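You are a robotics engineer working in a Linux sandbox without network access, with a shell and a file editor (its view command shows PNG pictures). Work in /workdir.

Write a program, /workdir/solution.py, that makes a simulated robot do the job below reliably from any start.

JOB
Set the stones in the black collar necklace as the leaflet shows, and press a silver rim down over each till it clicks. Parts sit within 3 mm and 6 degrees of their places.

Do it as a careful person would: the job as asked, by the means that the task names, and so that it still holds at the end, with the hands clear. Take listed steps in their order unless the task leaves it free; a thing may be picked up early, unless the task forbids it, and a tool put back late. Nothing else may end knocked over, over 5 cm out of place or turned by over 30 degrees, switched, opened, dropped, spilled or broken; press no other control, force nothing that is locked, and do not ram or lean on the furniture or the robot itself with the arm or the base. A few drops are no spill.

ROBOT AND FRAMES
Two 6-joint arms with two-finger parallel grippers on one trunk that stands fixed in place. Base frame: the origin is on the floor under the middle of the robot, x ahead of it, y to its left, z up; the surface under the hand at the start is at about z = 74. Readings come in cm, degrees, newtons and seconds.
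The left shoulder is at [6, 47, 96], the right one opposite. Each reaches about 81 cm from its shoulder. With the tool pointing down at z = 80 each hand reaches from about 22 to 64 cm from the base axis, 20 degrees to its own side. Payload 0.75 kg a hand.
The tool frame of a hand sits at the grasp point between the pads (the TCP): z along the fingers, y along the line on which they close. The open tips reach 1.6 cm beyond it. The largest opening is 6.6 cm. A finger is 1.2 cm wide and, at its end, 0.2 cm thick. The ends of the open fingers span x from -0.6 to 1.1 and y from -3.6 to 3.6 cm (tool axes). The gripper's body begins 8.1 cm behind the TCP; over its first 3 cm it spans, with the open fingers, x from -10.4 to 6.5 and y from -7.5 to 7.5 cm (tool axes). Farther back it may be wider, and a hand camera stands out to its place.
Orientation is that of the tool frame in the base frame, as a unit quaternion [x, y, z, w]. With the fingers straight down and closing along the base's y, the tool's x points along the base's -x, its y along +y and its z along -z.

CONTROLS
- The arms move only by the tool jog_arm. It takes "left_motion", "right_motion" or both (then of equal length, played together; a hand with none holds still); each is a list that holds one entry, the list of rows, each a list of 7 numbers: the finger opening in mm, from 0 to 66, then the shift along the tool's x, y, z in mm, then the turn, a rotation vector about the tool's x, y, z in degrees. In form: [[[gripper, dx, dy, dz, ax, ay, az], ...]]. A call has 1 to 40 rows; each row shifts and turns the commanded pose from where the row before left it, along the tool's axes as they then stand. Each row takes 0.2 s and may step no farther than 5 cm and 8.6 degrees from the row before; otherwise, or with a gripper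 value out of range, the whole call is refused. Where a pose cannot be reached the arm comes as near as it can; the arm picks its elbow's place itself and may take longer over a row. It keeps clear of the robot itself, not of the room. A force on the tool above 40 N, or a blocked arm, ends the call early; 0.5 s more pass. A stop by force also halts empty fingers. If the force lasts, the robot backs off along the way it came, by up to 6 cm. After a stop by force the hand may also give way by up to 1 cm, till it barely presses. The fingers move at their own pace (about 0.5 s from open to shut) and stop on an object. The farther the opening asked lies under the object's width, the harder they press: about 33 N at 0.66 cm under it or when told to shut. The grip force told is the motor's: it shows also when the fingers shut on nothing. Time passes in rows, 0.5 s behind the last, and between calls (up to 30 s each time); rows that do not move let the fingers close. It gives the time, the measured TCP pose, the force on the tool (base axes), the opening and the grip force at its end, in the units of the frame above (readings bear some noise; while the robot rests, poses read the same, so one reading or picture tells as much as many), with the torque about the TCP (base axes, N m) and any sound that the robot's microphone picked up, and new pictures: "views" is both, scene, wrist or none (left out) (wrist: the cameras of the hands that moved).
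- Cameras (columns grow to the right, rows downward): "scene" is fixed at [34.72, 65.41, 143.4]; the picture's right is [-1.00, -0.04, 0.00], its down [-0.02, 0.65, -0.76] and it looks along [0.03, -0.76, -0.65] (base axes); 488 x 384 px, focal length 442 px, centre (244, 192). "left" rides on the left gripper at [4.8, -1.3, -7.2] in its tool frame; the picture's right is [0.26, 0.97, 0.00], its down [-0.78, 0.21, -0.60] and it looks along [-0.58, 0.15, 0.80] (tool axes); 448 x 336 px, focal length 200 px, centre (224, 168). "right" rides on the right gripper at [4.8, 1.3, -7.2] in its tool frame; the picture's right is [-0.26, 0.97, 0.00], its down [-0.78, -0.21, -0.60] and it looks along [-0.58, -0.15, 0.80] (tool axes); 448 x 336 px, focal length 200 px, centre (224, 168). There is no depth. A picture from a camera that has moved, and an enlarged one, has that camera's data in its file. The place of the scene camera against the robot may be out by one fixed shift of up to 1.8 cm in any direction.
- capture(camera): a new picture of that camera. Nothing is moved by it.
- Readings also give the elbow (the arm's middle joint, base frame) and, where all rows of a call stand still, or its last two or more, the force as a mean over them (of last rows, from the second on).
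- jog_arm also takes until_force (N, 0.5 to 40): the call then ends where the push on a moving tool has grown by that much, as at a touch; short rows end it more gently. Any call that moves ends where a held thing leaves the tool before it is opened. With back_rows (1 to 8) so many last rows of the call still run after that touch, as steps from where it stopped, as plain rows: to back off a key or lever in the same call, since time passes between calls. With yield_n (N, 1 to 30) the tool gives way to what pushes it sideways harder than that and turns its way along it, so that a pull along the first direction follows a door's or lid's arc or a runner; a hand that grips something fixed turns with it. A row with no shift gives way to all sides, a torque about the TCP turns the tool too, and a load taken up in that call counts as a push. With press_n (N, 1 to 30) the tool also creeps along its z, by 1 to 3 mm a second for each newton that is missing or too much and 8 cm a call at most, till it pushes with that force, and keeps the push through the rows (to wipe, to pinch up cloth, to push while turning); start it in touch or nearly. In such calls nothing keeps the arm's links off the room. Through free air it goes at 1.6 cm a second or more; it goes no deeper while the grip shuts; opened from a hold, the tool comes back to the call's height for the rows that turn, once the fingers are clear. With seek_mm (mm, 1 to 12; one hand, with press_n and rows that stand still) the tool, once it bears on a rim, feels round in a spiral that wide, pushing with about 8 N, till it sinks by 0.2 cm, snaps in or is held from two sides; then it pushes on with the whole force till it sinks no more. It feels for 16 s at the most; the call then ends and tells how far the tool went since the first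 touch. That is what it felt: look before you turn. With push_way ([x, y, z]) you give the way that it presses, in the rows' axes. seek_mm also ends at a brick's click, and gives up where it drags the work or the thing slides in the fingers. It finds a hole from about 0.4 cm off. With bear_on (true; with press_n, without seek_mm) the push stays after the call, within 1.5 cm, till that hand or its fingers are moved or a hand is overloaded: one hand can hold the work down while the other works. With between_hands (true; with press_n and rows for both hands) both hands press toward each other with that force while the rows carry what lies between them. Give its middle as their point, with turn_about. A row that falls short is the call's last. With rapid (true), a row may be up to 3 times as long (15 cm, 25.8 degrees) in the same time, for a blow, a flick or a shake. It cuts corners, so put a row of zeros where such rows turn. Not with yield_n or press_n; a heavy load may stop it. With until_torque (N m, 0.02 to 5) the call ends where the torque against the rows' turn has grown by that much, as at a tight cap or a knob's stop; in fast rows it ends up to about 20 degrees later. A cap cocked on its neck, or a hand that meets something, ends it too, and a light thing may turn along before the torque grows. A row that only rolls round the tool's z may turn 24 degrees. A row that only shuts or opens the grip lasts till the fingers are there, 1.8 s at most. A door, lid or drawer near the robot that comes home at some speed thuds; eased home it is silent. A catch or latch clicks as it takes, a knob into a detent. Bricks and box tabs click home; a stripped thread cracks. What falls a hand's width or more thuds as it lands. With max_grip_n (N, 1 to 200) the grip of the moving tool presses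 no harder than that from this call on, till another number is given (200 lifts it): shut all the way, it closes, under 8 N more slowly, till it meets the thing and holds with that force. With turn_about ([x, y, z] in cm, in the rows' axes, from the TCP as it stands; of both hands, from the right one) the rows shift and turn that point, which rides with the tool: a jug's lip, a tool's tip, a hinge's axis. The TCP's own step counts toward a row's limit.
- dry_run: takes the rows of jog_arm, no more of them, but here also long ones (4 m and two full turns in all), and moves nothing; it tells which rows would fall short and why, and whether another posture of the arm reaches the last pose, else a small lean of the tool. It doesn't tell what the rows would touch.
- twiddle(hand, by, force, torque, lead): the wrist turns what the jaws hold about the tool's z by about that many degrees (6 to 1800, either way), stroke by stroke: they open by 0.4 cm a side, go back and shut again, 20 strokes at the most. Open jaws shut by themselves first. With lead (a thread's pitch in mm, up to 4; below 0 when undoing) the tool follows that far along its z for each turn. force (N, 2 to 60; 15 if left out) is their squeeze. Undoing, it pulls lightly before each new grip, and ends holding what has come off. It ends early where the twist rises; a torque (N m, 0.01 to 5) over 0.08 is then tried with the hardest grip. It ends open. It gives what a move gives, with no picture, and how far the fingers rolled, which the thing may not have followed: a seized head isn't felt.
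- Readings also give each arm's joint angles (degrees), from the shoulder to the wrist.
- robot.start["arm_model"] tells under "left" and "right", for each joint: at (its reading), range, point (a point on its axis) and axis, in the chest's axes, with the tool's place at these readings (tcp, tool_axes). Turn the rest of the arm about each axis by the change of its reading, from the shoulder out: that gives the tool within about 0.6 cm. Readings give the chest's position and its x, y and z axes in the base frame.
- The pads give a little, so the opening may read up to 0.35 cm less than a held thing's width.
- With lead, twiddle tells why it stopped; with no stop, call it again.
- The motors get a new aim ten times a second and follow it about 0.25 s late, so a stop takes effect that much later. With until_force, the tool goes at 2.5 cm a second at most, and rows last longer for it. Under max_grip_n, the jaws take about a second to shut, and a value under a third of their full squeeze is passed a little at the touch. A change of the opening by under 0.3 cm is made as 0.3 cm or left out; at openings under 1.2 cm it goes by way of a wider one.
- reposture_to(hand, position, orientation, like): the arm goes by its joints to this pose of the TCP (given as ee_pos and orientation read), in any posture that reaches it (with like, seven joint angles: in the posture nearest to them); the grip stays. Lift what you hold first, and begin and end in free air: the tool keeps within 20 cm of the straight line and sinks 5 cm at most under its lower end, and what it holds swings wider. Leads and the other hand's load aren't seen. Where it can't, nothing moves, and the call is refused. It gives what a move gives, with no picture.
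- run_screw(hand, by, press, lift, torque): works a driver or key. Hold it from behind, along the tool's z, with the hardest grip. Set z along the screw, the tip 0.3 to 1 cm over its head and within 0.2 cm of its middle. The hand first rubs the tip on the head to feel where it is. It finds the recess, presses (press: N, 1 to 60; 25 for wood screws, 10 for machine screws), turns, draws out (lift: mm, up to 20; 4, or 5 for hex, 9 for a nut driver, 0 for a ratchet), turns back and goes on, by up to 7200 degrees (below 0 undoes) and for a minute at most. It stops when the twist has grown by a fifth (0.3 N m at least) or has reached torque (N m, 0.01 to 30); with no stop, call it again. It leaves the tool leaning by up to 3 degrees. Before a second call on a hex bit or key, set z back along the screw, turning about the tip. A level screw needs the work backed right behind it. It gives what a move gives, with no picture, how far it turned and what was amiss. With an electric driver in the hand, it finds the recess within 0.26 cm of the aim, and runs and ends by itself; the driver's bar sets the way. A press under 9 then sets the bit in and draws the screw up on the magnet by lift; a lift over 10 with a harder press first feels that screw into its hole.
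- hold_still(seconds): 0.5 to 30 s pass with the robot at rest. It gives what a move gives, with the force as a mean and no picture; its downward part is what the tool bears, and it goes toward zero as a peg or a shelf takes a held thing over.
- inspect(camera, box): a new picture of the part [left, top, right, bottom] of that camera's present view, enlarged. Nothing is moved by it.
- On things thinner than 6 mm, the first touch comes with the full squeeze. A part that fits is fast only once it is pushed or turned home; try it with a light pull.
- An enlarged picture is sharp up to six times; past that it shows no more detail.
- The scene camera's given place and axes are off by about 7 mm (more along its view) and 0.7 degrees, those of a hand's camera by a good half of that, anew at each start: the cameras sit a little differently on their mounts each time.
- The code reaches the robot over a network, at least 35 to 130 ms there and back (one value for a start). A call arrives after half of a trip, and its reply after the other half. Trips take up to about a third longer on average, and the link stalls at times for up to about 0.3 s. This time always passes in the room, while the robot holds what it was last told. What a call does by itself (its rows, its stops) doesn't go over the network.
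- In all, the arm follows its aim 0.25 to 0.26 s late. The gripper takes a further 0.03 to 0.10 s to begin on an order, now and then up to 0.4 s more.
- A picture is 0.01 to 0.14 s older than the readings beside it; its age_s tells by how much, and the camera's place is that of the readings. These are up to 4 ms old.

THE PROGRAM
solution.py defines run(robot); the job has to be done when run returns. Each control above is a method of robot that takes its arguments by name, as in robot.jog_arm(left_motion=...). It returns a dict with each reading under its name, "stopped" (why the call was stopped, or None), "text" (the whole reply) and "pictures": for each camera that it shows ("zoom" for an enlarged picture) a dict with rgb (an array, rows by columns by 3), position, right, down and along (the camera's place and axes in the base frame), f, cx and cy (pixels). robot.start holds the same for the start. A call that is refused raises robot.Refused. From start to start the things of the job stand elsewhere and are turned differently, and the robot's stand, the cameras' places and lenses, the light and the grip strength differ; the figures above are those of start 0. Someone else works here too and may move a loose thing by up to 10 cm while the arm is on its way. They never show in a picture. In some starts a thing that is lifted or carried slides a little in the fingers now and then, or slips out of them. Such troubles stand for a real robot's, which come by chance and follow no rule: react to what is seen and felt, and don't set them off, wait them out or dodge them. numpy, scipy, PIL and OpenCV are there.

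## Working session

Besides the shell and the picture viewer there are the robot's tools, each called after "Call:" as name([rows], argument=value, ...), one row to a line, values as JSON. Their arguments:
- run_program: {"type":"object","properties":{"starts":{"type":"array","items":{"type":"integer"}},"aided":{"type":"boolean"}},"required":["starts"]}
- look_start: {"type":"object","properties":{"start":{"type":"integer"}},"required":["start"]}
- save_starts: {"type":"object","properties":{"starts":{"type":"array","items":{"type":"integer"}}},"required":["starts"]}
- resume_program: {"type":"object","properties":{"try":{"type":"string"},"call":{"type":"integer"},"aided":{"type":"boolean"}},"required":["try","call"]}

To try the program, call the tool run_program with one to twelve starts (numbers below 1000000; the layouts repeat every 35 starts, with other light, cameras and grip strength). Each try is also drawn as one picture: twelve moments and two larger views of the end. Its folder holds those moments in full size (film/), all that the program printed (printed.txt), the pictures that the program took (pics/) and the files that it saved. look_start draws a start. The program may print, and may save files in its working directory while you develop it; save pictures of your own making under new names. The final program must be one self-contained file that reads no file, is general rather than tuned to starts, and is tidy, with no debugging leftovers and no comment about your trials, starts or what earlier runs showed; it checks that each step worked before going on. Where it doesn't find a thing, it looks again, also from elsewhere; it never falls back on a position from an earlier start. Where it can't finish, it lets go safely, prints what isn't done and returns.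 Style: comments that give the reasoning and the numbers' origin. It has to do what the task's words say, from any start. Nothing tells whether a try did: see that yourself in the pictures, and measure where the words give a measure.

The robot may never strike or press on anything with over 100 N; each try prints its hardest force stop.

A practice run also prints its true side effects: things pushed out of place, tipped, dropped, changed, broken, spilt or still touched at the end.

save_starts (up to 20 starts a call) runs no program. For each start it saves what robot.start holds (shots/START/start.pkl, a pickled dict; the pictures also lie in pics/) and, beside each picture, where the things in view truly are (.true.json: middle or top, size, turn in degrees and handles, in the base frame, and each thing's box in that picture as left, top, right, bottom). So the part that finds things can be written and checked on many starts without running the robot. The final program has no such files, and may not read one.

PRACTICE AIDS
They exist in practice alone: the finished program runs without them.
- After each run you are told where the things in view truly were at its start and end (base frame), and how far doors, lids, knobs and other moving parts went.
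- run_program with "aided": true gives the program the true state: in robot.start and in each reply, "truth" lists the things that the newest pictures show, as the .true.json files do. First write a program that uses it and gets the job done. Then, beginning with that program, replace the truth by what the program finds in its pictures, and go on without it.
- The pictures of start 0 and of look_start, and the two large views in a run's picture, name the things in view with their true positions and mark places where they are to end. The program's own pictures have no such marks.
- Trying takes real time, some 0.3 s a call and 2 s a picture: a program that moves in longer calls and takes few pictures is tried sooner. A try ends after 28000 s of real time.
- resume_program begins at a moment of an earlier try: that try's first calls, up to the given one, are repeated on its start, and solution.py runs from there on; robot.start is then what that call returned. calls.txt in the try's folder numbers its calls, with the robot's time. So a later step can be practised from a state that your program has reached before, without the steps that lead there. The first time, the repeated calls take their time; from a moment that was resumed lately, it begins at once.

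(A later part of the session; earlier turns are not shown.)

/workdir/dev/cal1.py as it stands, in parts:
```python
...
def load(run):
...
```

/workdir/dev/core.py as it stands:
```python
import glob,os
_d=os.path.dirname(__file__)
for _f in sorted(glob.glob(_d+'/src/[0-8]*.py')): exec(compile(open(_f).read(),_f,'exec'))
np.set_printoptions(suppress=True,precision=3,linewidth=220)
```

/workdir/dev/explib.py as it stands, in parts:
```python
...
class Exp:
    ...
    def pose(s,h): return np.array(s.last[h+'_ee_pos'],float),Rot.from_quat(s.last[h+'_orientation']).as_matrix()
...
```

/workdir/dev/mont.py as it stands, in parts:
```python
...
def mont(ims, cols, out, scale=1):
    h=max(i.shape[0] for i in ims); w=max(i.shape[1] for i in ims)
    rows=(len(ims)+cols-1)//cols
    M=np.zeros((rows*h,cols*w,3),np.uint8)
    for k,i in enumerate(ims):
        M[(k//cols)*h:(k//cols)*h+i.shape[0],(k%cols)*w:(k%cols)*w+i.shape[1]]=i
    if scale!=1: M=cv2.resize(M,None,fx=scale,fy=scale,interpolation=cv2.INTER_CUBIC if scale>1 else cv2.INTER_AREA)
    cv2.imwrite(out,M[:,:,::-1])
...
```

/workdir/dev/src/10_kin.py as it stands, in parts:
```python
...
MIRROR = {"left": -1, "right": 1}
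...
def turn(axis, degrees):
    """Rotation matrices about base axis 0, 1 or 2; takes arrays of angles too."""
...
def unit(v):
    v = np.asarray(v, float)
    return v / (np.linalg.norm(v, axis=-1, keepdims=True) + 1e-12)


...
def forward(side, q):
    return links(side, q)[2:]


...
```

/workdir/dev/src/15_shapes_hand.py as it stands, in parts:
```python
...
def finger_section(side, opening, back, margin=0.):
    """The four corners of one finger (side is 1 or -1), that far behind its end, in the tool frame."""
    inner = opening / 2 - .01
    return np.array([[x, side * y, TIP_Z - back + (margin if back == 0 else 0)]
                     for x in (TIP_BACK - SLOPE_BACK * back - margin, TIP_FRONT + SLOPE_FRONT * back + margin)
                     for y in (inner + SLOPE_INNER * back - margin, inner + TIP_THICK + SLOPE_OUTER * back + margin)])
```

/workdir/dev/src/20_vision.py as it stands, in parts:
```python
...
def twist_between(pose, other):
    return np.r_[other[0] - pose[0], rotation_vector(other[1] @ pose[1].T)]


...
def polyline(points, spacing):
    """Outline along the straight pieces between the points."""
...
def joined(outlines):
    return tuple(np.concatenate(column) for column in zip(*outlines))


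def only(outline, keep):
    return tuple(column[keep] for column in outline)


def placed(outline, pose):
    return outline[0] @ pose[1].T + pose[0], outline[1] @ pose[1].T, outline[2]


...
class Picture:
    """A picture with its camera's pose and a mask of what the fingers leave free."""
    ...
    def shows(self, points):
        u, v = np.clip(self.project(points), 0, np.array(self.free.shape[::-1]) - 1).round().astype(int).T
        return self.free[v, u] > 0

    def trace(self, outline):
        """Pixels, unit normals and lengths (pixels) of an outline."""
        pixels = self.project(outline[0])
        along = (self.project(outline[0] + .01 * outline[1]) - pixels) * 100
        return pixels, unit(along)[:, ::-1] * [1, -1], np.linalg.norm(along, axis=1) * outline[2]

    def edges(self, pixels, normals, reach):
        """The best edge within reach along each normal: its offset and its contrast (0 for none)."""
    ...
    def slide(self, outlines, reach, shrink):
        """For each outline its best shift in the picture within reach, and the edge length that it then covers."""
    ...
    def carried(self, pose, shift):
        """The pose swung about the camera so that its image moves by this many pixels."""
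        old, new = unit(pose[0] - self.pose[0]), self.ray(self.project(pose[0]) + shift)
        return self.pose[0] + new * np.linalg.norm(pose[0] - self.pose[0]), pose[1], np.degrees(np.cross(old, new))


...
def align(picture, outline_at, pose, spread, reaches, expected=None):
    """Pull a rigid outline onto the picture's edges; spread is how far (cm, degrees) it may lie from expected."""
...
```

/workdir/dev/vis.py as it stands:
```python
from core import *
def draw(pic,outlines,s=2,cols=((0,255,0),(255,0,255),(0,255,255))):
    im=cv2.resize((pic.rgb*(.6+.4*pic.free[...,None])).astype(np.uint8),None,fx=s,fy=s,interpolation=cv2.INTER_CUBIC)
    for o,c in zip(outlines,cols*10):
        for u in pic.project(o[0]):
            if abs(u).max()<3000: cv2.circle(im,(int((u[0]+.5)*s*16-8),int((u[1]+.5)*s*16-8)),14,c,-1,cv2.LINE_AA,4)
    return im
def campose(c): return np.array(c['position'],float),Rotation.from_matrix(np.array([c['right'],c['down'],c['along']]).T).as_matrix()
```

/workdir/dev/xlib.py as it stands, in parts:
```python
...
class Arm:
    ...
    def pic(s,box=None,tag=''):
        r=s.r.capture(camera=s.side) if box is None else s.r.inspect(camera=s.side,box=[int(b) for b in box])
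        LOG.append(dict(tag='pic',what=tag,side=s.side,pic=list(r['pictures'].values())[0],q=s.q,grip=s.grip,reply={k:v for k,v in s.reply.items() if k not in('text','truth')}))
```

```bash
cd /workdir/dev && cat xlib.py x6.py v2.py v3.py truth.py pm.py mont.py
```

```text
import pickle
np.set_printoptions(suppress=True,precision=2,linewidth=220)
OUT=open('out.txt','w',buffering=1); LOG=[]
BAND=np.array([.16,1.27,.43,.11,.23,.23])
def sag(side,q):
    e,w,p,R=links(side,q); h=turn(2,MIRROR[side]*q[0])[:,0]; S=SHOULDER[side]
    g=9.81/100*(.8*.7*(e-S)@h+.9*((e+w)/2-S)@h+.8*(w+R@np.array([-2,0,10.])-S)@h)
    return np.array([0,.18*g,.35,0,0,0])
class Arm:
    def __init__(s,robot,side):
        s.r=robot; s.side=side; s.grip=66; s.read(robot.start); s.bias=np.zeros((2,6))
    def read(s,r):
        h=s.side; s.reply=r; q=np.array(r[h+'_joint angles'])[REAL_JOINTS]; p,R=forward(h,q)
        e=np.r_[np.array(r[h+'_ee_pos'])-p,rotation_vector(Rotation.from_quat(r[h+'_orientation']).as_matrix()@R.T)]
        W=np.array([1/.004]*3+[1/.033]*3); A=np.vstack([jacobian(h,q)*W[:,None],np.eye(6)/.03])
        s.q=q+np.linalg.lstsq(A,np.r_[e*W,np.zeros(6)],rcond=None)[0]
    def sync(s,q):
        p,R=forward(s.side,q)
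        s.read(s.r.reposture_to(hand=s.side,position=p.tolist(),orientation=Rotation.from_matrix(R).as_quat().tolist(),like=np.insert(q,2,0).tolist())); s.cmd=np.array(q)
    def send(s,cmds,**k):
        rows=[]
        for c in cmds:
            n=1
            while True:
                P,R=forward(s.side,s.cmd+np.linspace(0,1,n+1)[:,None]*(c-s.cmd))
                d=np.einsum('nji,nj->ni',R[:-1],P[1:]-P[:-1])*10; a=rotation_vector(np.swapaxes(R[:-1],1,2)@R[1:])
                if np.linalg.norm(d,axis=1).max()<49 and np.linalg.norm(a,axis=1).max()<8.5: break
                n+=1
            rows+=np.c_[np.full(n,s.grip),d,a].tolist(); s.cmd=c
        while rows:
            r=s.r.jog_arm(**{s.side+'_motion':[rows[:40]]},**k); rows=rows[40:]
        s.read(r)
        if r['stopped'] or any('reach' in k for k in r): print('ODD',r['stopped'],[k for k in r if 'reach' in k],file=OUT)
        return r
    def go(s,q,hold=2,n=None,tag='',tol=.012):
        q0=s.q; d=q-q0; sg=np.sign(d)*(abs(d)>tol)
        if n is None:
            P,R=forward(s.side,q0+np.linspace(0,1,11)[:,None]*d); n=int(np.ceil(max(1e-3,np.linalg.norm(np.diff(P,axis=0),axis=1).sum()/3,np.linalg.norm(rotation_vector(np.swapaxes(R[:-1],1,2)@R[1:]),axis=1).sum()/7.5)))
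        b=np.where(sg>0,s.bias[0],np.where(sg<0,s.bias[1],s.bias.mean(0)))
        c=[q0+d*t-sag(s.side,q0+d*t)+BAND*sg+b for t in np.arange(1,n+1)/n]
        r=s.send(c+[c[-1]]*hold+[q-sag(s.side,q)+s.bias.mean(0)])
        e=q-s.q
        LOG.append(dict(tag=tag,side=s.side,q0=q0,qd=q,edge=c[-1],sg=sg,q=s.q,n=n,hold=hold,t=r['time'],F=r[s.side+'_wrist_force']))
        s.bias[0]+=.8*e*(sg>0); s.bias[1]+=.8*e*(sg<0)
        print(f"{tag:6s} n{n:2d} h{hold} d {d} e {e} mm {(forward(s.side,s.q)[0]-forward(s.side,q)[0])*10}",file=OUT)
    def to(s,p,R,it=1,**k):
        q=inverse(s.side,np.array(p,float),R); assert np.isfinite(q).all()
        for i in range(it): s.go(q,**k)
    def pic(s,box=None,tag=''):
        r=s.r.capture(camera=s.side) if box is None else s.r.inspect(camera=s.side,box=[int(b) for b in box])
        LOG.append(dict(tag='pic',what=tag,side=s.side,pic=list(r['pictures'].values())[0],q=s.q,grip=s.grip,reply={k:v for k,v in s.reply.items() if k not in('text','truth')}))
import pickle
np.set_printoptions(suppress=True,precision=2,linewidth=220)
OUT=open('out.txt','w',buffering=1); LOG=[]
BAND=np.array([.16,1.27,.43,.11,.23,.23])
def sag(side,q):
    e,w,p,R=links(side,q); h=turn(2,MIRROR[side]*q[0])[:,0]; S=SHOULDER[side]
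    g=9.81/100*(.8*.7*(e-S)@h+.9*((e+w)/2-S)@h+.8*(w+R@np.array([-2,0,10.])-S)@h)
    return np.array([0,.18*g,.35,0,0,0])
class Arm:
    def __init__(s,robot,side):
        s.r=robot; s.side=side; s.grip=66; s.read(robot.start); s.bias=np.zeros((2,6))
    def read(s,r):
        h=s.side; s.reply=r; q=np.array(r[h+'_joint angles'])[REAL_JOINTS]; p,R=forward(h,q)
        e=np.r_[np.array(r[h+'_ee_pos'])-p,rotation_vector(Rotation.from_quat(r[h+'_orientation']).as_matrix()@R.T)]
        W=np.array([1/.004]*3+[1/.033]*3); A=np.vstack([jacobian(h,q)*W[:,None],np.eye(6)/.03])
        s.q=q+np.linalg.lstsq(A,np.r_[e*W,np.zeros(6)],rcond=None)[0]
    def sync(s,q):
        p,R=forward(s.side,q)
        s.read(s.r.reposture_to(hand=s.side,position=p.tolist(),orientation=Rotation.from_matrix(R).as_quat().tolist(),like=np.insert(q,2,0).tolist())); s.cmd=np.array(q)
    def send(s,cmds,**k):
        rows=[]
        for c in cmds:
            n=1
            while True:
                P,R=forward(s.side,s.cmd+np.linspace(0,1,n+1)[:,None]*(c-s.cmd))
                d=np.einsum('nji,nj->ni',R[:-1],P[1:]-P[:-1])*10; a=rotation_vector(np.swapaxes(R[:-1],1,2)@R[1:])
                if np.linalg.norm(d,axis=1).max()<49 and np.linalg.norm(a,axis=1).max()<8.5: break
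                n+=1
            rows+=np.c_[np.full(n,s.grip),d,a].tolist(); s.cmd=c
        while rows:
            r=s.r.jog_arm(**{s.side+'_motion':[rows[:40]]},**k); rows=rows[40:]
        s.read(r)
        if r['stopped'] or any('reach' in k for k in r): print('ODD',r['stopped'],[k for k in r if 'reach' in k],file=OUT)
        return r
    def go(s,q,hold=2,n=None,tag='',tol=.012):
        q0=s.q; d=q-q0; sg=np.sign(d)*(abs(d)>tol)
        if n is None:
            P,R=forward(s.side,q0+np.linspace(0,1,11)[:,None]*d); n=int(np.ceil(max(1e-3,np.linalg.norm(np.diff(P,axis=0),axis=1).sum()/3,np.linalg.norm(rotation_vector(np.swapaxes(R[:-1],1,2)@R[1:]),axis=1).sum()/7.5)))
        b=np.where(sg>0,s.bias[0],np.where(sg<0,s.bias[1],s.bias.mean(0)))
        c=[q0+d*t-sag(s.side,q0+d*t)+BAND*sg+b for t in np.arange(1,n+1)/n]
        r=s.send(c+[c[-1]]*hold+[q-sag(s.side,q)+s.bias.mean(0)])
        e=q-s.q
        LOG.append(dict(tag=tag,side=s.side,q0=q0,qd=q,edge=c[-1],sg=sg,q=s.q,n=n,hold=hold,t=r['time'],F=r[s.side+'_wrist_force']))
        s.bias[0]+=.8*e*(sg>0); s.bias[1]+=.8*e*(sg<0)
        print(f"{tag:6s} n{n:2d} h{hold} d {d} e {e} mm {(forward(s.side,s.q)[0]-forward(s.side,q)[0])*10}",file=OUT)
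    def to(s,p,R,it=1,**k):
        q=inverse(s.side,np.array(p,float),R); assert np.isfinite(q).all()
        for i in range(it): s.go(q,**k)
    def pic(s,box=None,tag=''):
        r=s.r.capture(camera=s.side) if box is None else s.r.inspect(camera=s.side,box=[int(b) for b in box])
        LOG.append(dict(tag='pic',what=tag,side=s.side,pic=list(r['pictures'].values())[0],q=s.q,grip=s.grip,reply={k:v for k,v in s.reply.items() if k not in('text','truth')}))
def run(robot):
    A={h:Arm(robot,h) for h in MIRROR}; rng=np.random.default_rng(0)
    LOG.append(dict(tag='start',r=robot.start))
    B=[t for t in robot.start['truth'] if 'yellow' in t['name']][0]['centre']; C=np.array([B[0]+7.5+3.5,B[1]-18.8,75.5])
    for h,a in A.items(): a.sync(inverse(h,np.array([28,-42.*MIRROR[h],97]),turn(1,180)))
    for h,a in A.items():
        m=MIRROR[h]
        a.to([38,-38*m,84],tool_axes(20*m,30),tag='far')
        for g in (66,45,30,20,10,0):
            a.grip=g; a.send([a.cmd]*4)
            if g>40: a.pic([112,80,336,248],'finger')
            if g==66: a.pic(None,'finger')
            if 10<g<40: a.pic([168,96,280,180],'finger')
            if g<=10: a.pic([187,104,262,160],'finger')
        a.grip=66; a.to([36,-14*m,90],tool_axes(45*m,30),tag='far')
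        for k in range(9):
            while True:
                ang=rng.uniform(-80,80); p=C+8*np.array([-np.cos(np.radians(ang)),np.sin(np.radians(ang)),0])*rng.uniform(.6,1.1); p[2]=rng.uniform(79.5,84)
                R=tool_axes(45*m+rng.uniform(-60,60),rng.uniform(-5,32)); q=inverse(h,p,R)
                if np.isfinite(q).all() and q[2]>35 and q[4]>20 and abs(q[5])<160 and q[1]<66: break
            a.to(p+[0,0,3],R,tag='up'); a.to(p,R,it=4,tag='fine',hold=1+k%3); a.pic([112,40,336,208],'collar')
            a.to(p+[0,0,3],R,tag='up')
        a.to([36,-14*m,90],tool_axes(45*m,30),tag='far'); a.to([28,-42*m,97],turn(1,180),tag='far')
    pickle.dump(LOG,open('log.pkl','wb'))
from core import *; import pickle; from mont import mont; import geo
def mount(side):
    m=MIRROR[side]; return np.array([4.8,1.3*m,-7.2]), Rotation.from_matrix(np.array([[-.259*m,.966,0],[-.775,-.208*m,-.596],[-.575,-.154*m,.803]]).T).as_matrix()
D=[]
for s in (12,25,3,16):
    L=pickle.load(open(f'../runs/010_start{s}/log.pkl','rb'))
    for h in MIRROR:
        E=[e for e in L if e.get('what')=='finger' and e['side']==h and e['grip']>0 and e['pic']['f']>300]
        G=[]
        for e in L:
            if e['tag']=='pic' and e['side']==h:
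                r=e['reply']; c=e['pic']; Rr=Rotation.from_quat(r[h+'_orientation']).as_matrix(); Rc=Rotation.from_matrix(np.array([c['right'],c['down'],c['along']]).T).as_matrix()
                G.append(np.r_[Rr.T@(c['position']-r[h+'_ee_pos'])-mount(h)[0],rotation_vector(Rr.T@Rc@mount(h)[1].T)])
        D.append((s,h,E,np.median(G,0)))
def pts(g,w):
    xa,xb,za,zb,ya,t,ox,oy,ix,iy=g; P=[];T=[]
    for s in (1,-1):
        A=np.array([xa,s*(w/2+ya),za]); A2=A+[0,s*t,0]; B=np.array([xb,s*(w/2+ya),zb])
        for a,b,n in ((A,B,12),(A,A2,3),(A2,A2+2*np.array([ox,s*oy,-1]),14),(B,B+2*np.array([ix,s*iy,-1]),14)):
            k=((np.arange(n)+1)/(n+1))[:,None]; P.append(a+k*(b-a)); T.append(np.tile(unit(b-a),(n,1)))
    return np.vstack(P),np.vstack(T)
def pr(h,c,e,X):
    t,R=mount(h); p=e['pic']; v=(X-t-c[:3])@(rotation(c[3:])@R); return v[:,:2]/v[:,2:]*p['f']+[p['cx']-.5,p['cy']-.5]
# start from hand-picked corners
obs={66:[(88.1,74.6),(86.1,109.6),(341.1,135.6),(325.9,165.9)],45:[(131.6,84.4),(126.9,120.6),(304.1,126.9),(291,157)],20:[(141,129.5),(126.9,196.9),(293.4,167.1),(270.9,228.9)],10:[(156,160.5),(132.1,258.9),(268.1,190.1),(237.9,282.9)]}
s,h,E,c=D[0]
def r0(x):
    return np.concatenate([(pr(h,c,e,np.array([[x[0],x[5]-w,x[2]],[x[1],x[5]-w,x[3]],[x[0],x[5]+w,x[2]],[x[1],x[5]+w,x[3]]]))-obs[e['grip']]).ravel() for e in E if e['grip'] in obs for w in [e['reply'][h+'_width']/2+x[4]]])
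f=least_squares(r0,[1,0,1.6,1.6,0,0]); print(f.x,f.fun.std())
g=np.array([f.x[0],f.x[1],f.x[2],f.x[3],f.x[4],.15,.35,.5,-.35,.1])
def r1(d):
    out=[]
    for e in E:
      for gg,uv,k,sd in ((66,(0,82.9),0,-1),(66,(447,198.9),0,1),(66,(0,272.4),1,-1),(66,(354.4,335),1,1),(20,(0,165.9),0,-1),(20,(447,272.9),0,1),(20,(80.4,335),1,-1),(20,(275.1,335),1,1)):
        if e['grip']!=gg: continue
        w=e['reply'][h+'_width']/2+g[4]; a=np.array([g[k],f.x[5]+sd*(w+.15*(k==0)),g[2+k]]); U=pr(h,c,e,np.array([a,a+[d[2*k],sd*d[2*k+1],-1]])); t=unit(U[1]-U[0]); v=uv-U[0]; out.append(t[0]*v[1]-t[1]*v[0])
    return out
f1=least_squares(r1,g[6:]); g[6:]=f1.x; print(f1.x,f1.fun)
g[[0,1]]+=.35-g[:2].mean(); g[[2,3]]+=1.6-g[2:4].mean()
C=np.array([np.r_[d[3][:3],d[3][3:]] for d in D]); IM={id(e):geo.lab(e['pic']) for d in D for e in d[2]}
# coarse: grid over the camera shift
for i,(s,h,E,c) in enumerate(D):
    best=[]; maps={}
    for e in E[:3]:
        m=cv2.GaussianBlur(np.minimum(np.linalg.norm(np.dstack(np.gradient(IM[id(e)],axis=(0,1))),axis=2),.15),(0,0),3); maps[id(e)]=m
    for dz in np.arange(-.8,.81,.2):
      for dx in np.arange(-1,1.01,.08):
        for dy in np.arange(-1,1.01,.08):
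            cc=c.copy(); cc[:3]=mount(h)[1]@[dx,dy,dz]; e=E[0]; U=np.clip(pr(h,cc,e,PT:=pts(g,6.6)[0] if not best else PT).round().astype(int),0,[447,335]); best.append((maps[id(e)][U[:,1],U[:,0]].sum(),cc))
    C[i]=max(best,key=lambda a:a[0])[1]
for rad in (8,6,4,3,2,2):
    tg=[]
    for (s,h,E,_),c in zip(D,C):
        for e in E:
            X,T=pts(g,e['reply'][h+'_width']); U=pr(h,c,e,X); t=unit(pr(h,c,e,X+.01*T)-U); N=t[:,::-1]*[1,-1]; d,ok,b=geo.edges(IM[id(e)],U,N,rad*max(1,e['pic']['f']/800),.03); tg.append((U+d[:,None]*N,N,ok))
    def res(x):
        g=x[:10]; C=x[10:].reshape(-1,6); it=iter(tg); out=[[(g[:2].mean()-.35)*1e3,(g[2:4].mean()-1.6)*1e3]]
        for (s,h,E,c0),c in zip(D,C):
            out.append((c[3:]-c0[3:])/.4)
            for e in E:
                Ee,N,ok=next(it); out.append(((pr(h,c,e,pts(g,e['reply'][h+'_width'])[0])-Ee)*N).sum(1)[ok])
        return np.concatenate(out)
    f=least_squares(res,np.r_[g,C.ravel()],loss='soft_l1',f_scale=.7,max_nfev=5); g=f.x[:10]; C=f.x[10:].reshape(-1,6); print(rad,g,np.median(abs(f.fun)))
for d,c in zip(D,C): print(d[:2],'given',d[3],'fit',c,'diff',c-d[3])
from vis import *; import pickle; from mont import mont; import geo
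p=geo.loadpic('../runs/009_start12/pics/003_zoom.png'); p2=geo.loadpic('../runs/009_start12/pics/004_zoom.png')
ims=[]
for q in (p,p2):
    im=geo.rect(q,75.55,45,67,-11,11,42)
    ims.append(im)
mont(ims,2,'m.png'); print(p['position'],p['f'])
import json,glob
def truth(s):
    T={}
    for c in ('scene','left','right'):
        for t in json.load(open(f'/workdir/shots/{s}/pics/000_{c}.true.json'))['things']:
            T[(t['name'],tuple(t['centre']))]=t
    return list(T.values())
if __name__=='__main__':
    import collections
    for s in range(35):
        T=truth(s)
        print(s,len(T),' | '.join(f"{''.join(w[:2] for w in t['name'].split())} {t['centre'][0]:.0f},{t['centre'][1]:.0f},{t['centre'][2]:.1f}"+(f" T{t['tilt']}" if t['tilt'] else '') for t in T))
    print(collections.Counter((t['name'],tuple(t['size'])) for s in range(35) for t in truth(s)))
import sys,glob,cv2; sys.path.insert(0,'/workdir/dev')
from mont import mont
# usage: pm.py rundir cols scale idx...
d=sys.argv[1]; cols=int(sys.argv[2]); sc=float(sys.argv[3]); fs=sorted(glob.glob(d+'/pics/*.png'))
sel=[f for i in sys.argv[4:] for f in fs if int(f.split('/')[-1].split('_')[0])==int(i)] if len(sys.argv)>4 else [f for f in fs if '/000_' not in f]
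ims=[]
for f in sel:
    im=cv2.imread(f)[:,:,::-1].copy(); cv2.putText(im,f.split('/')[-1][:-4],(3,14),0,0.5,(255,255,0),1); ims.append(im)
mont(ims,cols,'/workdir/dev/m.png',sc)
import sys, pickle, cv2, numpy as np
def mont(ims, cols, out, scale=1):
    h=max(i.shape[0] for i in ims); w=max(i.shape[1] for i in ims)
    rows=(len(ims)+cols-1)//cols
    M=np.zeros((rows*h,cols*w,3),np.uint8)
    for k,i in enumerate(ims):
        M[(k//cols)*h:(k//cols)*h+i.shape[0],(k%cols)*w:(k%cols)*w+i.shape[1]]=i
    if scale!=1: M=cv2.resize(M,None,fx=scale,fy=scale,interpolation=cv2.INTER_CUBIC if scale>1 else cv2.INTER_AREA)
    cv2.imwrite(out,M[:,:,::-1])
if __name__=='__main__':
    for g in range(3):
        ims=[]
        for s in range(g*12,min(35,g*12+12)):
            d=pickle.load(open(f'shots/{s}/start.pkl','rb'))
            im=d['pictures']['scene']['rgb'].copy()
            cv2.putText(im,str(s),(5,20),0,0.7,(255,255,0),2)
            ims.append(im)
        mont(ims,4,f'dev/scenes{g}.png')
```

View /workdir/dev/m.png

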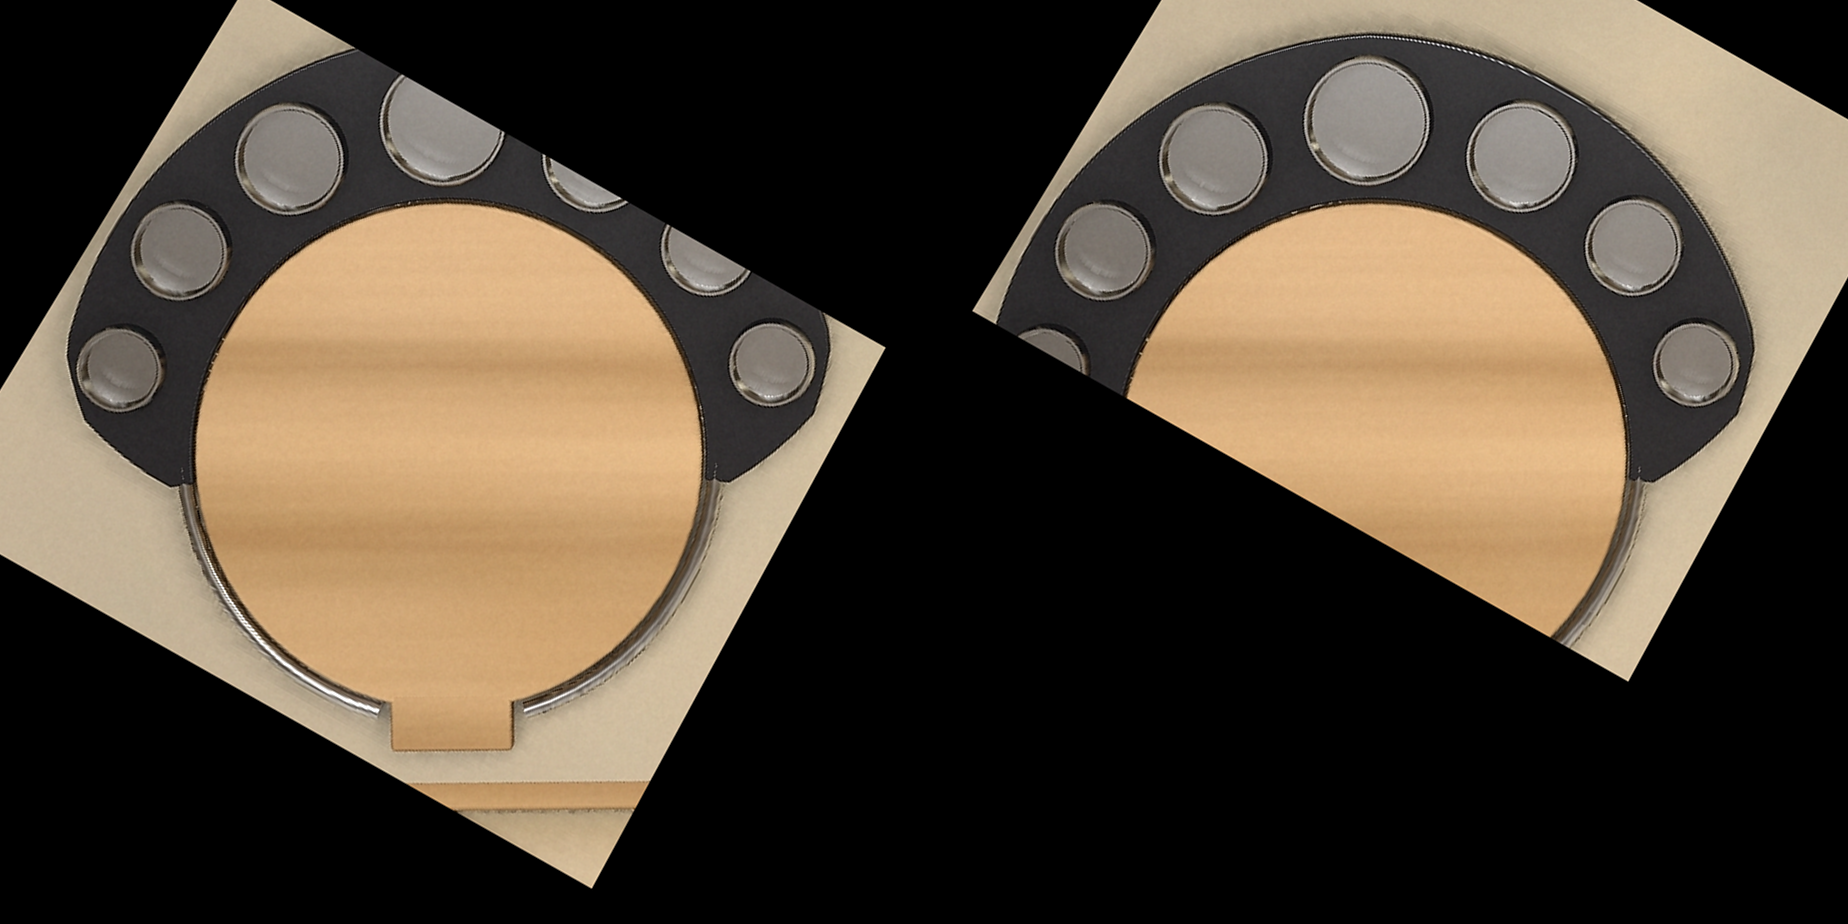

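View /workdir/start0/pics/000_scene.png

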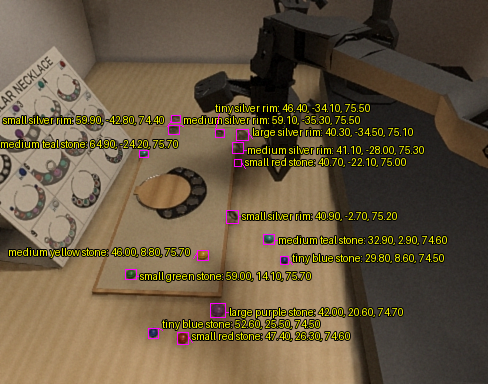

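```bash
cd /workdir/dev && cat > v4.py <<'EOF'
from vis import *; import pickle; from mont import mont
ims=[]
for s in (12,25,3,16):
    L=pickle.load(open(f'../runs/010_start{s}/log.pkl','rb'))
    E=[e for e in L if e.get('what')=='collar']
    ims+=[E[i]['pic']['rgb'] for i in (0,4,11)]
mont(ims,4,'m.png')
EOF
python3 v4.py; ls ../runs/009_start12/pics | head -80 | tr '\n' ' '
```

```text
000_left.json 000_left.png 000_right.json 000_right.png 000_scene.json 000_scene.png 003_zoom.json 003_zoom.png 004_zoom.json 004_zoom.png 013_zoom.json 013_zoom.png 021_zoom.json 021_zoom.png 030_zoom.json 030_zoom.png 038_zoom.json 038_zoom.png 
```

View /workdir/dev/m.png

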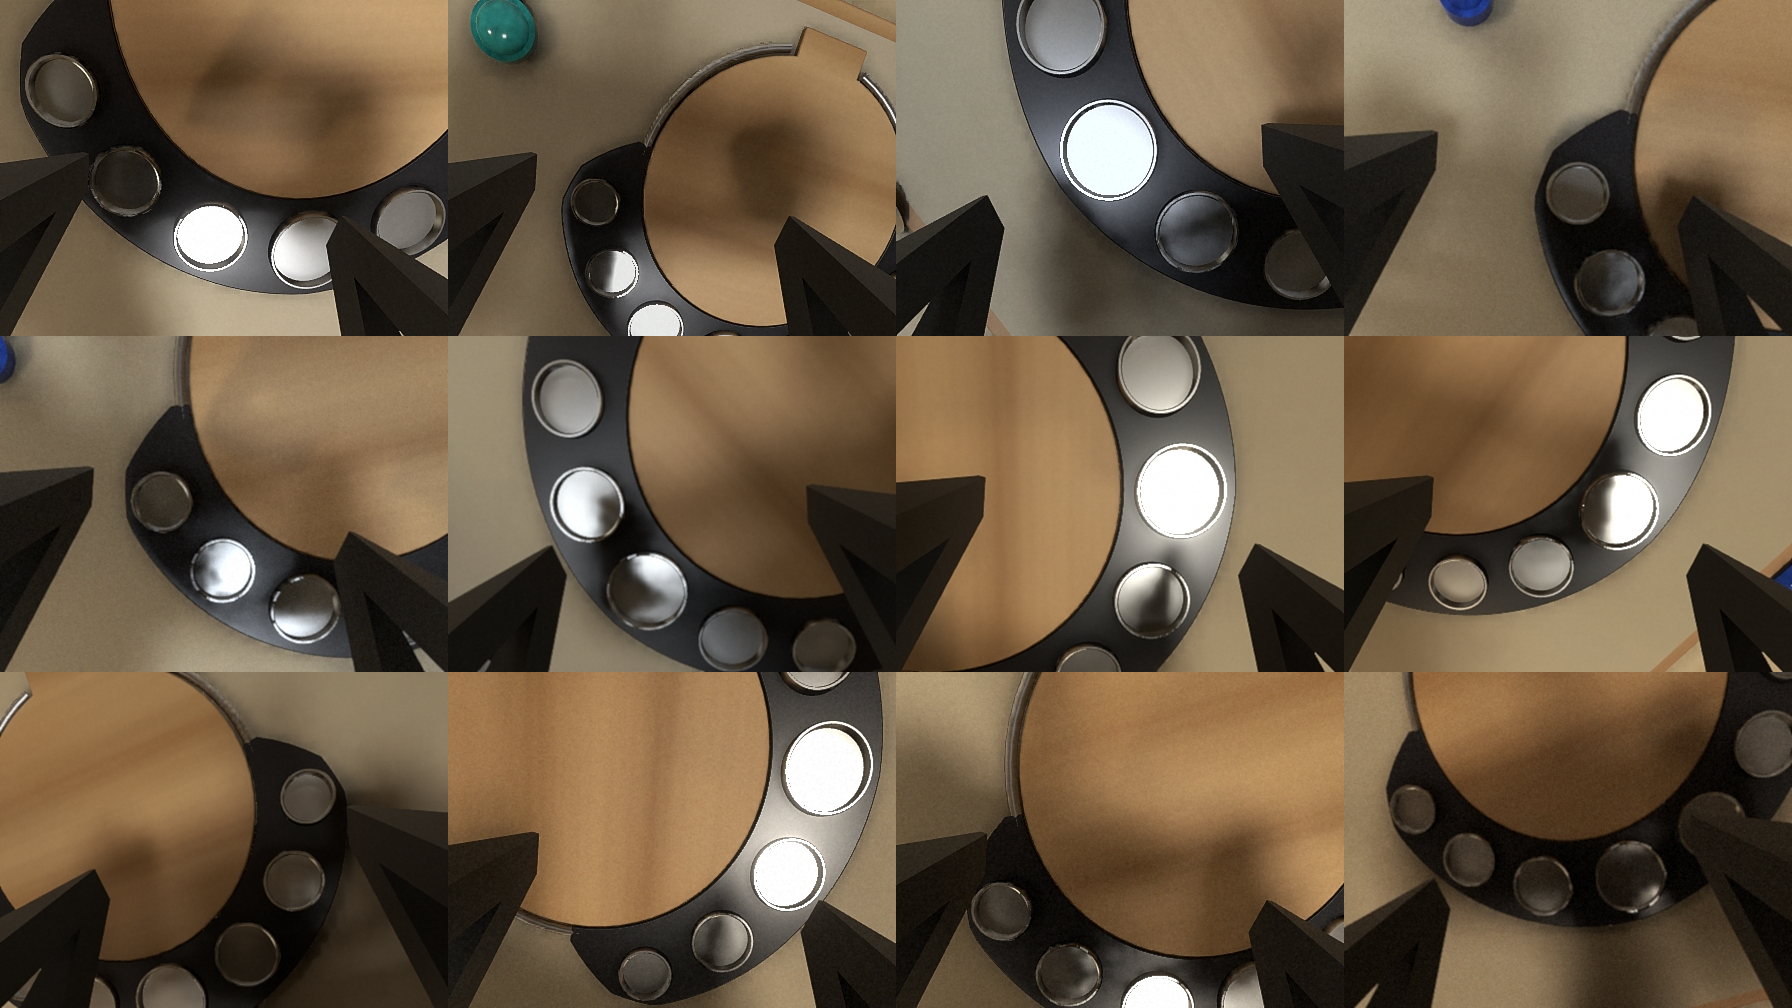

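```bash
cd /workdir/dev && cat > v5.py <<'EOF'
from vis import *; import pickle,time; from mont import mont; from truth import truth
def mount(side):
    m=MIRROR[side]; return np.array([4.8,1.3*m,-7.2]), Rotation.from_matrix(np.array([[-.259*m,.966,0],[-.775,-.208*m,-.596],[-.575,-.154*m,.803]]).T).as_matrix().T.T
KN=np.array([0,15,30,45,60,75.])
def pol(a,r,z): a=np.radians(a); return np.stack([-r*np.cos(a),r*np.sin(a),z+0*a],-1)
def curve(P):
    d=np.diff(P,axis=0); return (P[1:]+P[:-1])/2,unit(d),np.linalg.norm(d,axis=1)
from scipy.interpolate import CubicSpline
G0=dict(zd=.5,zp=.5,zc=.88,rc=8.,a1=27.,a2=51.7,a3=75.,r0=1.5,r1=1.3,r2=1.15,r3=1.,p0=10.,p1=9.94,p2=9.8,p3=9.6,p4=9.45,p5=9.3,cx=-.8,cy=8.65,ex=.7,ey=6.5,tw=1.45,tx=7.1)
def parts(g,off=(0,0,0)):
    disc=curve(pol(np.linspace(-88,88,61),6.,g['zd']))
    tab=polyline([[6,g['tw'],g['zd']],[g['tx'],g['tw'],g['zd']],[g['tx'],-g['tw'],g['zd']],[6,-g['tw'],g['zd']]],.3001)
    tab=joined([curve(np.linspace(a,b,n)) for a,b,n in (([6.1,g['tw'],g['zd']],[g['tx'],g['tw'],g['zd']],4),([g['tx'],g['tw'],g['zd']],[g['tx'],-g['tw'],g['zd']],9),([g['tx'],-g['tw'],g['zd']],[6.1,-g['tw'],g['zd']],4))])
    p=[g['p%d'%i] for i in range(6)]; sp=CubicSpline(np.r_[-KN[:0:-1],KN],np.r_[p[:0:-1],p]); a=np.linspace(-74,74,81)
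    plate=[curve(pol(a,sp(a),g['zp']))]
    for s in (1,-1):
        k=pol(s*75.,p[5],g['zp']); c=np.array([g['cx'],s*g['cy'],g['zp']]); e=np.array([g['ex'],s*g['ey'],g['zp']])
        plate+=[curve(np.linspace(k,c,8)[1:-1]),curve(np.linspace(c,e,11)[1:-1])]
    cups=[]
    for i,an in enumerate((0,g['a1'],g['a2'],g['a3'])):
        for s in ((1,-1) if i else (1,)):
            t=np.linspace(0,360,29); cups.append(curve(pol(s*an,g['rc'],0.)+pol(t,g['r%d'%i]/np.cos(np.pi/28),g['zc'])))
    o=(np.array([off[0],off[1],0]),turn(2,off[2]))
    return [joined([disc,tab]),placed(joined(plate),o),placed(joined(cups),o)]
def fingers(tool,w,m=.0):
    return [np.vstack([finger_section(s,w,b,m) for b in (0,7)])@tool[1].T+tool[0] for s in (1,-1)]
if __name__=='__main__':
    O=joined(parts(G0)); D=[]; ims=[]
    for s in (12,25,3,16):
        L=pickle.load(open(f'../runs/010_start{s}/log.pkl','rb'))
        B=[t for t in L[0]['r']['truth'] if 'yellow' in t['name']][0]['centre']; C=np.array([B[0]+11,B[1]-18.8,75.1])
        for e in L:
            if e.get('what')!='collar': continue
            h=e['side']; tool=forward(h,e['q']); pic=Picture(e['pic'],campose(e['pic']),fingers(tool,6.6,.5)); t0=time.time()
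            cands=[(C+pic.pose[1][:,2]*dz,turn(2,a)) for dz in (-1.2,-.6,0,.6,1.2) for a in (-6,-3,0,3,6)]
            R=pic.slide([placed(only(O,slice(0,None,2)),c) for c in cands],75,3); i=np.argmax([r[1] for r in R])
            p,ax,sw=pic.carried(cands[i],R[i][0]); t1=time.time()
            f=align(pic,lambda ps:placed(O,ps),(p,ax),[1,1,1,4,4,4],(8,6,4,3,2,2))
            D.append(dict(s=s,h=h,e=e,pic=pic,pose=f.pose,C=C)); ims.append(draw(pic,[placed(O,f.pose)],1))
            print(s,h,'%.0f %.1f/%.1f'%(R[i][1],f.matched,f.length),twist_between((C,np.eye(3)),f.pose),'%.2f %.2f'%(t1-t0,time.time()-t1)) if len(D)%4==0 else 0
    pickle.dump([dict(d,pic=None) for d in D],open('v5.pkl','wb')); mont(ims,9,'m.png',.5)
EOF
python3 v5.py
```

```text
12 left 195 19.3/25.3 [ -0.237  -0.569   0.176   3.702 -11.34   -0.163] 0.11 0.01
12 left 367 41.0/52.3 [ 0.019 -0.571 -0.635 -0.42  -3.042 -1.947] 0.11 0.01
12 right 414 20.3/43.4 [ 0.309  0.383  0.379 -2.322  1.404 -0.764] 0.11 0.01
12 right 540 40.5/50.4 [ 0.334  0.75   0.461  1.41  -3.332  1.127] 0.12 0.01
25 left 415 33.5/46.8 [ 0.714 -0.004 -0.18  -2.787 -2.443  4.533] 0.13 0.01
25 left 451 53.2/69.0 [ 0.456 -0.316 -0.571 -2.577 -0.384  4.215] 0.12 0.01
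25 right 518 46.6/60.8 [ 0.028 -0.478 -1.005 -1.181  0.157  0.396] 0.12 0.01
25 right 531 43.4/61.1 [-0.247 -0.206 -0.818 -1.506  0.142  1.283] 0.13 0.01
25 right 485 47.9/61.1 [-0.011 -0.322 -0.853 -0.516  0.195  1.446] 0.10 0.01
3 left 454 25.3/39.1 [ 0.222 -0.216  0.11   0.24  -3.26   0.069] 0.11 0.01
3 left 442 31.0/42.6 [ 0.334 -0.301 -0.037  0.045 -2.614 -0.573] 0.11 0.01
3 right 345 34.3/50.0 [ 0.443 -0.626 -1.2   -1.167 -0.537  1.838] 0.12 0.01
3 right 305 29.9/37.8 [-0.296 -0.103 -0.994 -0.883 -0.077  3.344] 0.12 0.01
16 left 426 42.0/56.9 [ 0.016  0.947  0.693 -5.402  1.031  5.243] 0.11 0.01
16 left 284 14.3/27.0 [0.41  0.797 0.802 0.9   0.77  4.66 ] 0.10 0.01
16 right 558 56.6/71.0 [ 0.117  0.008 -0.677  0.372 -0.788  2.082] 0.10 0.01
16 right 371 20.0/26.0 [-0.461 -0.222 -0.796 -2.6   -0.527  2.808] 0.08 0.01
16 right 310 32.5/43.1 [ 0.277  0.011 -0.794  2.92  -1.494  2.405] 0.07 0.01
```

View /workdir/dev/m.png

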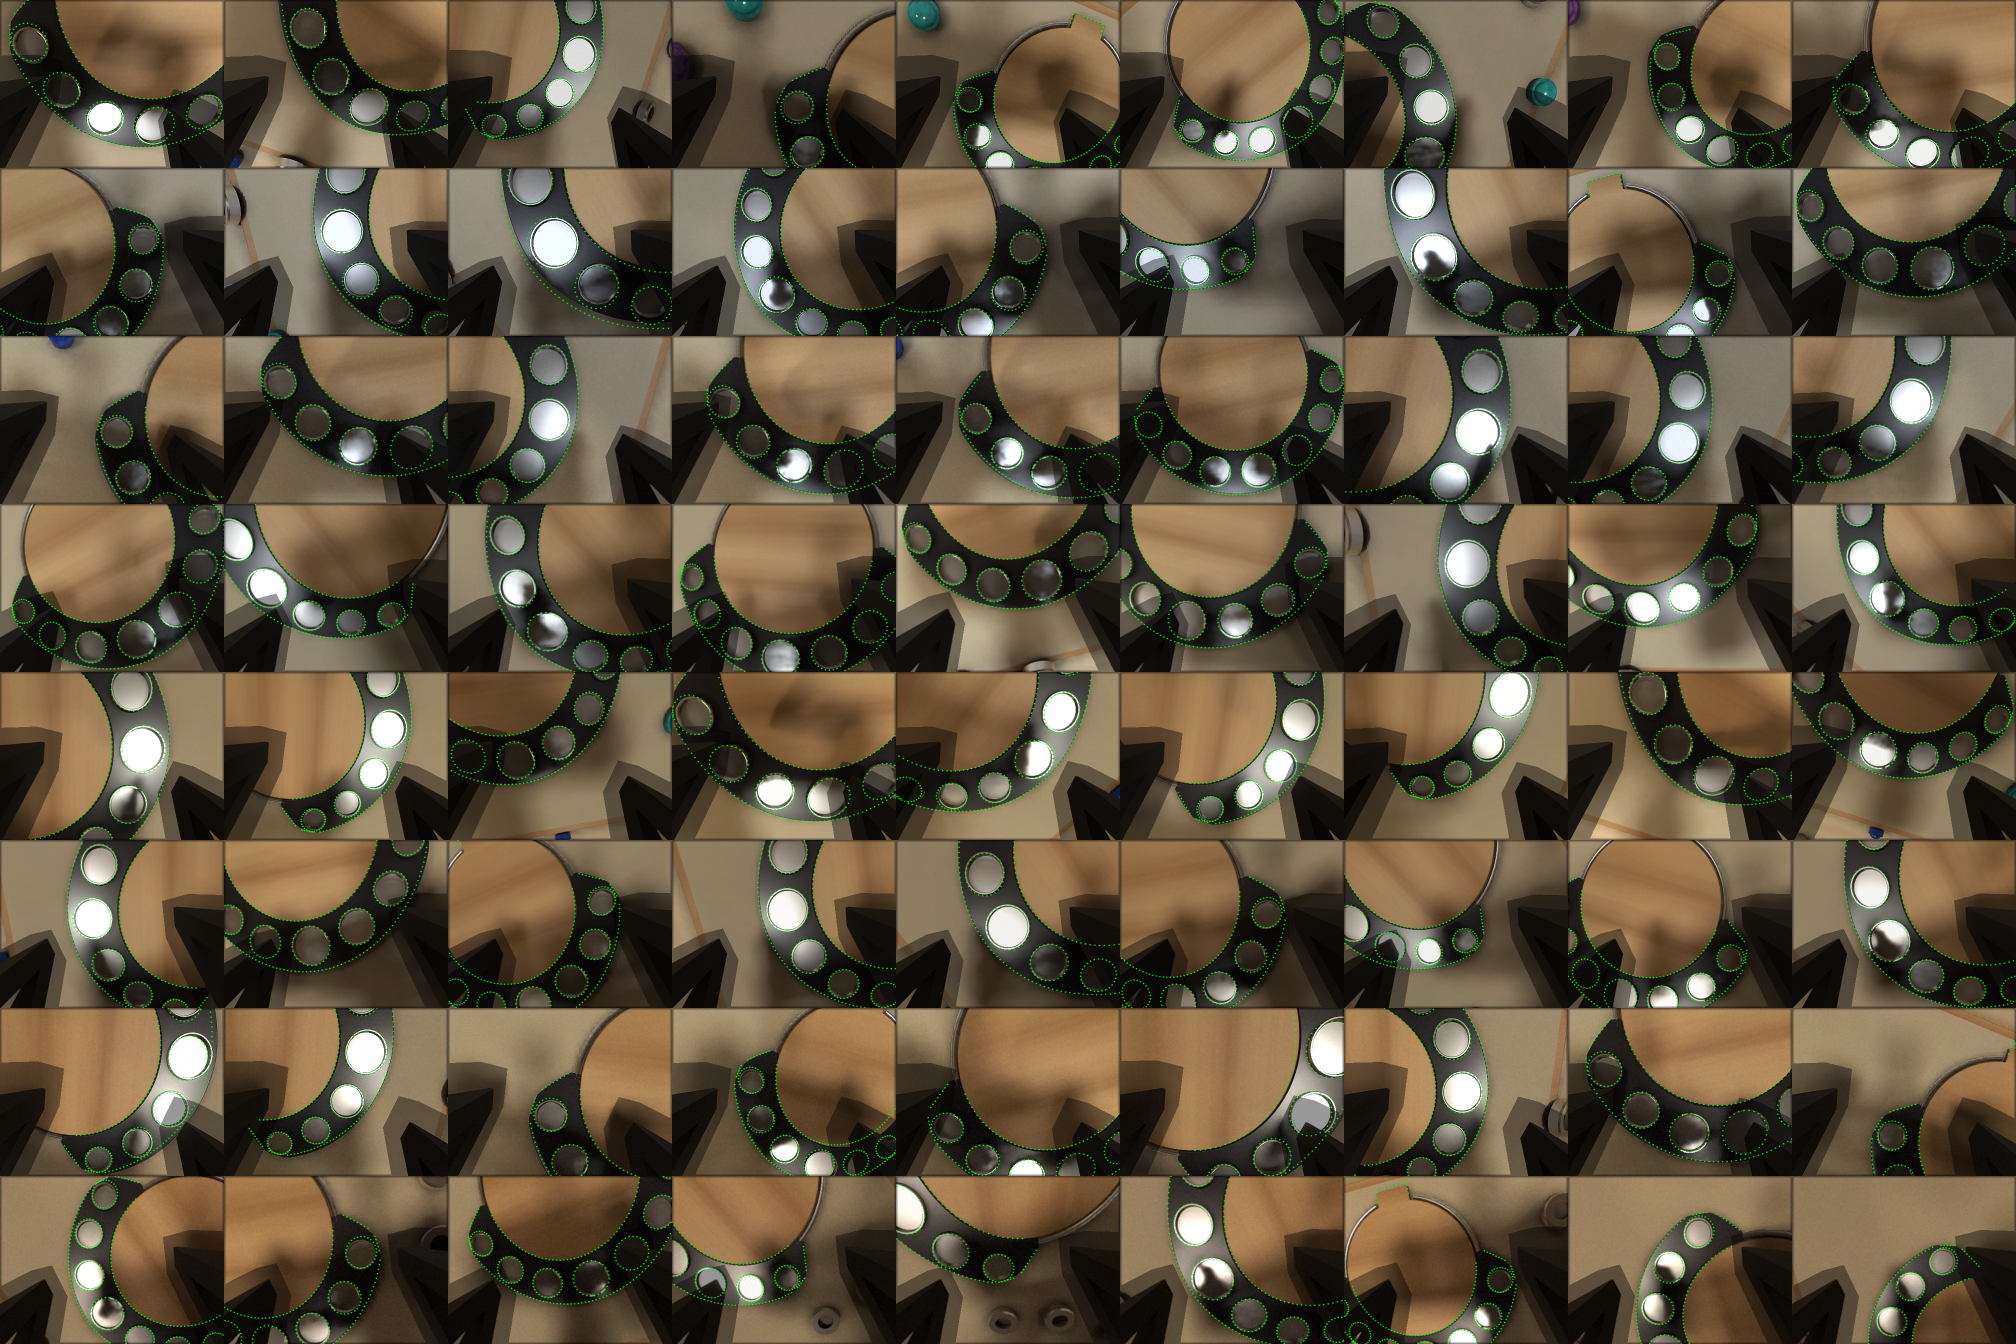

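```bash
cd /workdir/dev && cat > v6.py <<'EOF'
from v5 import *
D=pickle.load(open('v5.pkl','rb'))
for d in D:
    e=d['e']; d['pic']=Picture(e['pic'],campose(e['pic']),fingers(forward(d['h'],e['q']),6.6,.5))
keys=[k for k in G0 if k not in('zd',)]; g=dict(G0); S=(12,25,3,16); offs=np.zeros((4,3))
def build(x,si): return joined(parts(dict(g,**dict(zip(keys,x[:len(keys)]))),x[len(keys):].reshape(4,3)[si]))
x=np.r_[[g[k] for k in keys],offs.ravel()]; kind=np.concatenate([np.full(len(o[0]),i) for i,o in enumerate(parts(g))])
for it,reach in enumerate((5,5,4,3,3,3,2,2,2,2,2,2,1.5,1.5)):
    H=np.zeros((len(x),len(x))); b=np.zeros(len(x)); res=[];kk=[]
    Os=[build(x,si) for si in range(4)]; dO=[np.array([(build(x+1e-4*v,si)[0]-Os[si][0])/1e-4 for v in np.eye(len(x))]) for si in range(4)]
    for d in D:
        si=S.index(d['s']); pic=d['pic']; O=Os[si]
        f=align(pic,lambda ps:placed(O,ps),d['pose'],[1,1,1,4,4,4],(reach+1,reach),expected=None); d['pose']=pose=f.pose; d['fit']=f
        if f.matched<.6*f.length: continue
        W=placed(O,pose); ok=pic.shows(W[0]); W=only(W,ok); px,N,Ln=pic.trace(W); off,c=pic.edges(px,N,reach)
        loc=(W[0]-pic.pose[0])@pic.pose[1]; pull=(np.c_[N,-(N*loc[:,:2]).sum(1)/loc[:,2]]*pic.focal/loc[:,2:])@pic.pose[1].T
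        Jp=np.c_[pull,np.radians(np.cross(W[0]-pose[0],pull))]; Jg=np.einsum('knj,nj->nk',dO[si][:,ok]@pose[1].T,pull)
        w=c**2/(c**2+.03**2)/(1+(off/max(.6,reach/3))**2)**2*Ln/5
        A=Jp.T@(Jp*w[:,None])+1e-3*np.eye(6); B=Jp.T@(Jg*w[:,None]); K=np.linalg.solve(A,B)
        H+=Jg.T@(Jg*w[:,None])-B.T@K; b+=Jg.T@(w*off)-K.T@(Jp.T@(w*off)); res.append(off[c>.05]); kk.append(kind[ok][c>.05])
    P=np.r_[np.full(len(keys),1.),np.tile([400,400,4],4)]; b[len(keys):]-=(P*x)[len(keys):]
    x=x+1.3*np.linalg.solve(H+np.diag(P),b); res=np.concatenate(res); kk=np.concatenate(kk)
    if it%4==1: print(it,len(res),[round(1.48*np.median(abs(res[kk==i])),2) for i in range(3)])
sd=np.sqrt(np.diag(np.linalg.inv(H+np.diag(P))))
print(' '.join(f'{k}={v:.3f}({s:.3f})' for k,v,s in zip(keys,x,sd))); print(x[len(keys):].reshape(4,3))
pickle.dump((dict(g,**dict(zip(keys,x))),[dict(d,pic=None) for d in D]),open('v6.pkl','wb'))
mont([draw(D[i]['pic'],[placed(build(x,S.index(D[i]['s'])),D[i]['pose'])],2) for i in (0,11,40,58)],2,'m.png')
print(np.round([d['fit'].matched/d['fit'].length for d in D],2))
EOF
time python3 v6.py
```

```text
1 12376 [np.float64(0.22), np.float64(0.66), np.float64(0.5)]
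5 12366 [np.float64(0.17), np.float64(0.32), np.float64(0.3)]
9 12272 [np.float64(0.16), np.float64(0.29), np.float64(0.28)]
13 12265 [np.float64(0.15), np.float64(0.29), np.float64(0.28)]
zp=0.373(0.010) zc=0.850(0.007) rc=8.007(0.004) a1=26.964(0.019) a2=51.435(0.030) a3=73.930(0.038) r0=1.495(0.001) r1=1.291(0.001) r2=1.139(0.001) r3=0.988(0.002) p0=9.958(0.007) p1=9.914(0.006) p2=9.796(0.006) p3=9.701(0.006) p4=9.582(0.006) p5=9.414(0.008) cx=-0.790(0.013) cy=8.621(0.010) ex=0.822(0.622) ey=6.590(0.783) tw=1.430(0.012) tx=7.011(0.027)
[[ 0.012 -0.001 -0.176]
 [ 0.024 -0.004  0.   ]
 [ 0.018 -0.002  0.071]
 [ 0.02   0.    -0.24 ]]
[0.84 0.79 0.95 0.82 0.85 0.94 0.92 0.9  0.74 0.85 0.92 0.89 0.94 0.84 0.71 0.92 0.84 0.87 0.81 0.9  0.95 0.86 0.89 0.88 0.94 0.92 0.94 0.9  0.92 0.92 0.83 0.86 0.92 0.91 0.9  0.9  0.95 0.95 0.9  0.85 0.92 0.94 0.94
 0.84 0.89 0.89 0.91 0.86 0.92 0.92 0.87 0.9  0.88 0.92 0.65 0.94 0.88 0.81 0.88 0.64 0.95 0.88 0.84 0.88 0.83 0.87 0.89 0.92 0.9  0.89 0.87 0.83]
real	0m5.661s
user	0m5.530s
sys	0m0.282s
```

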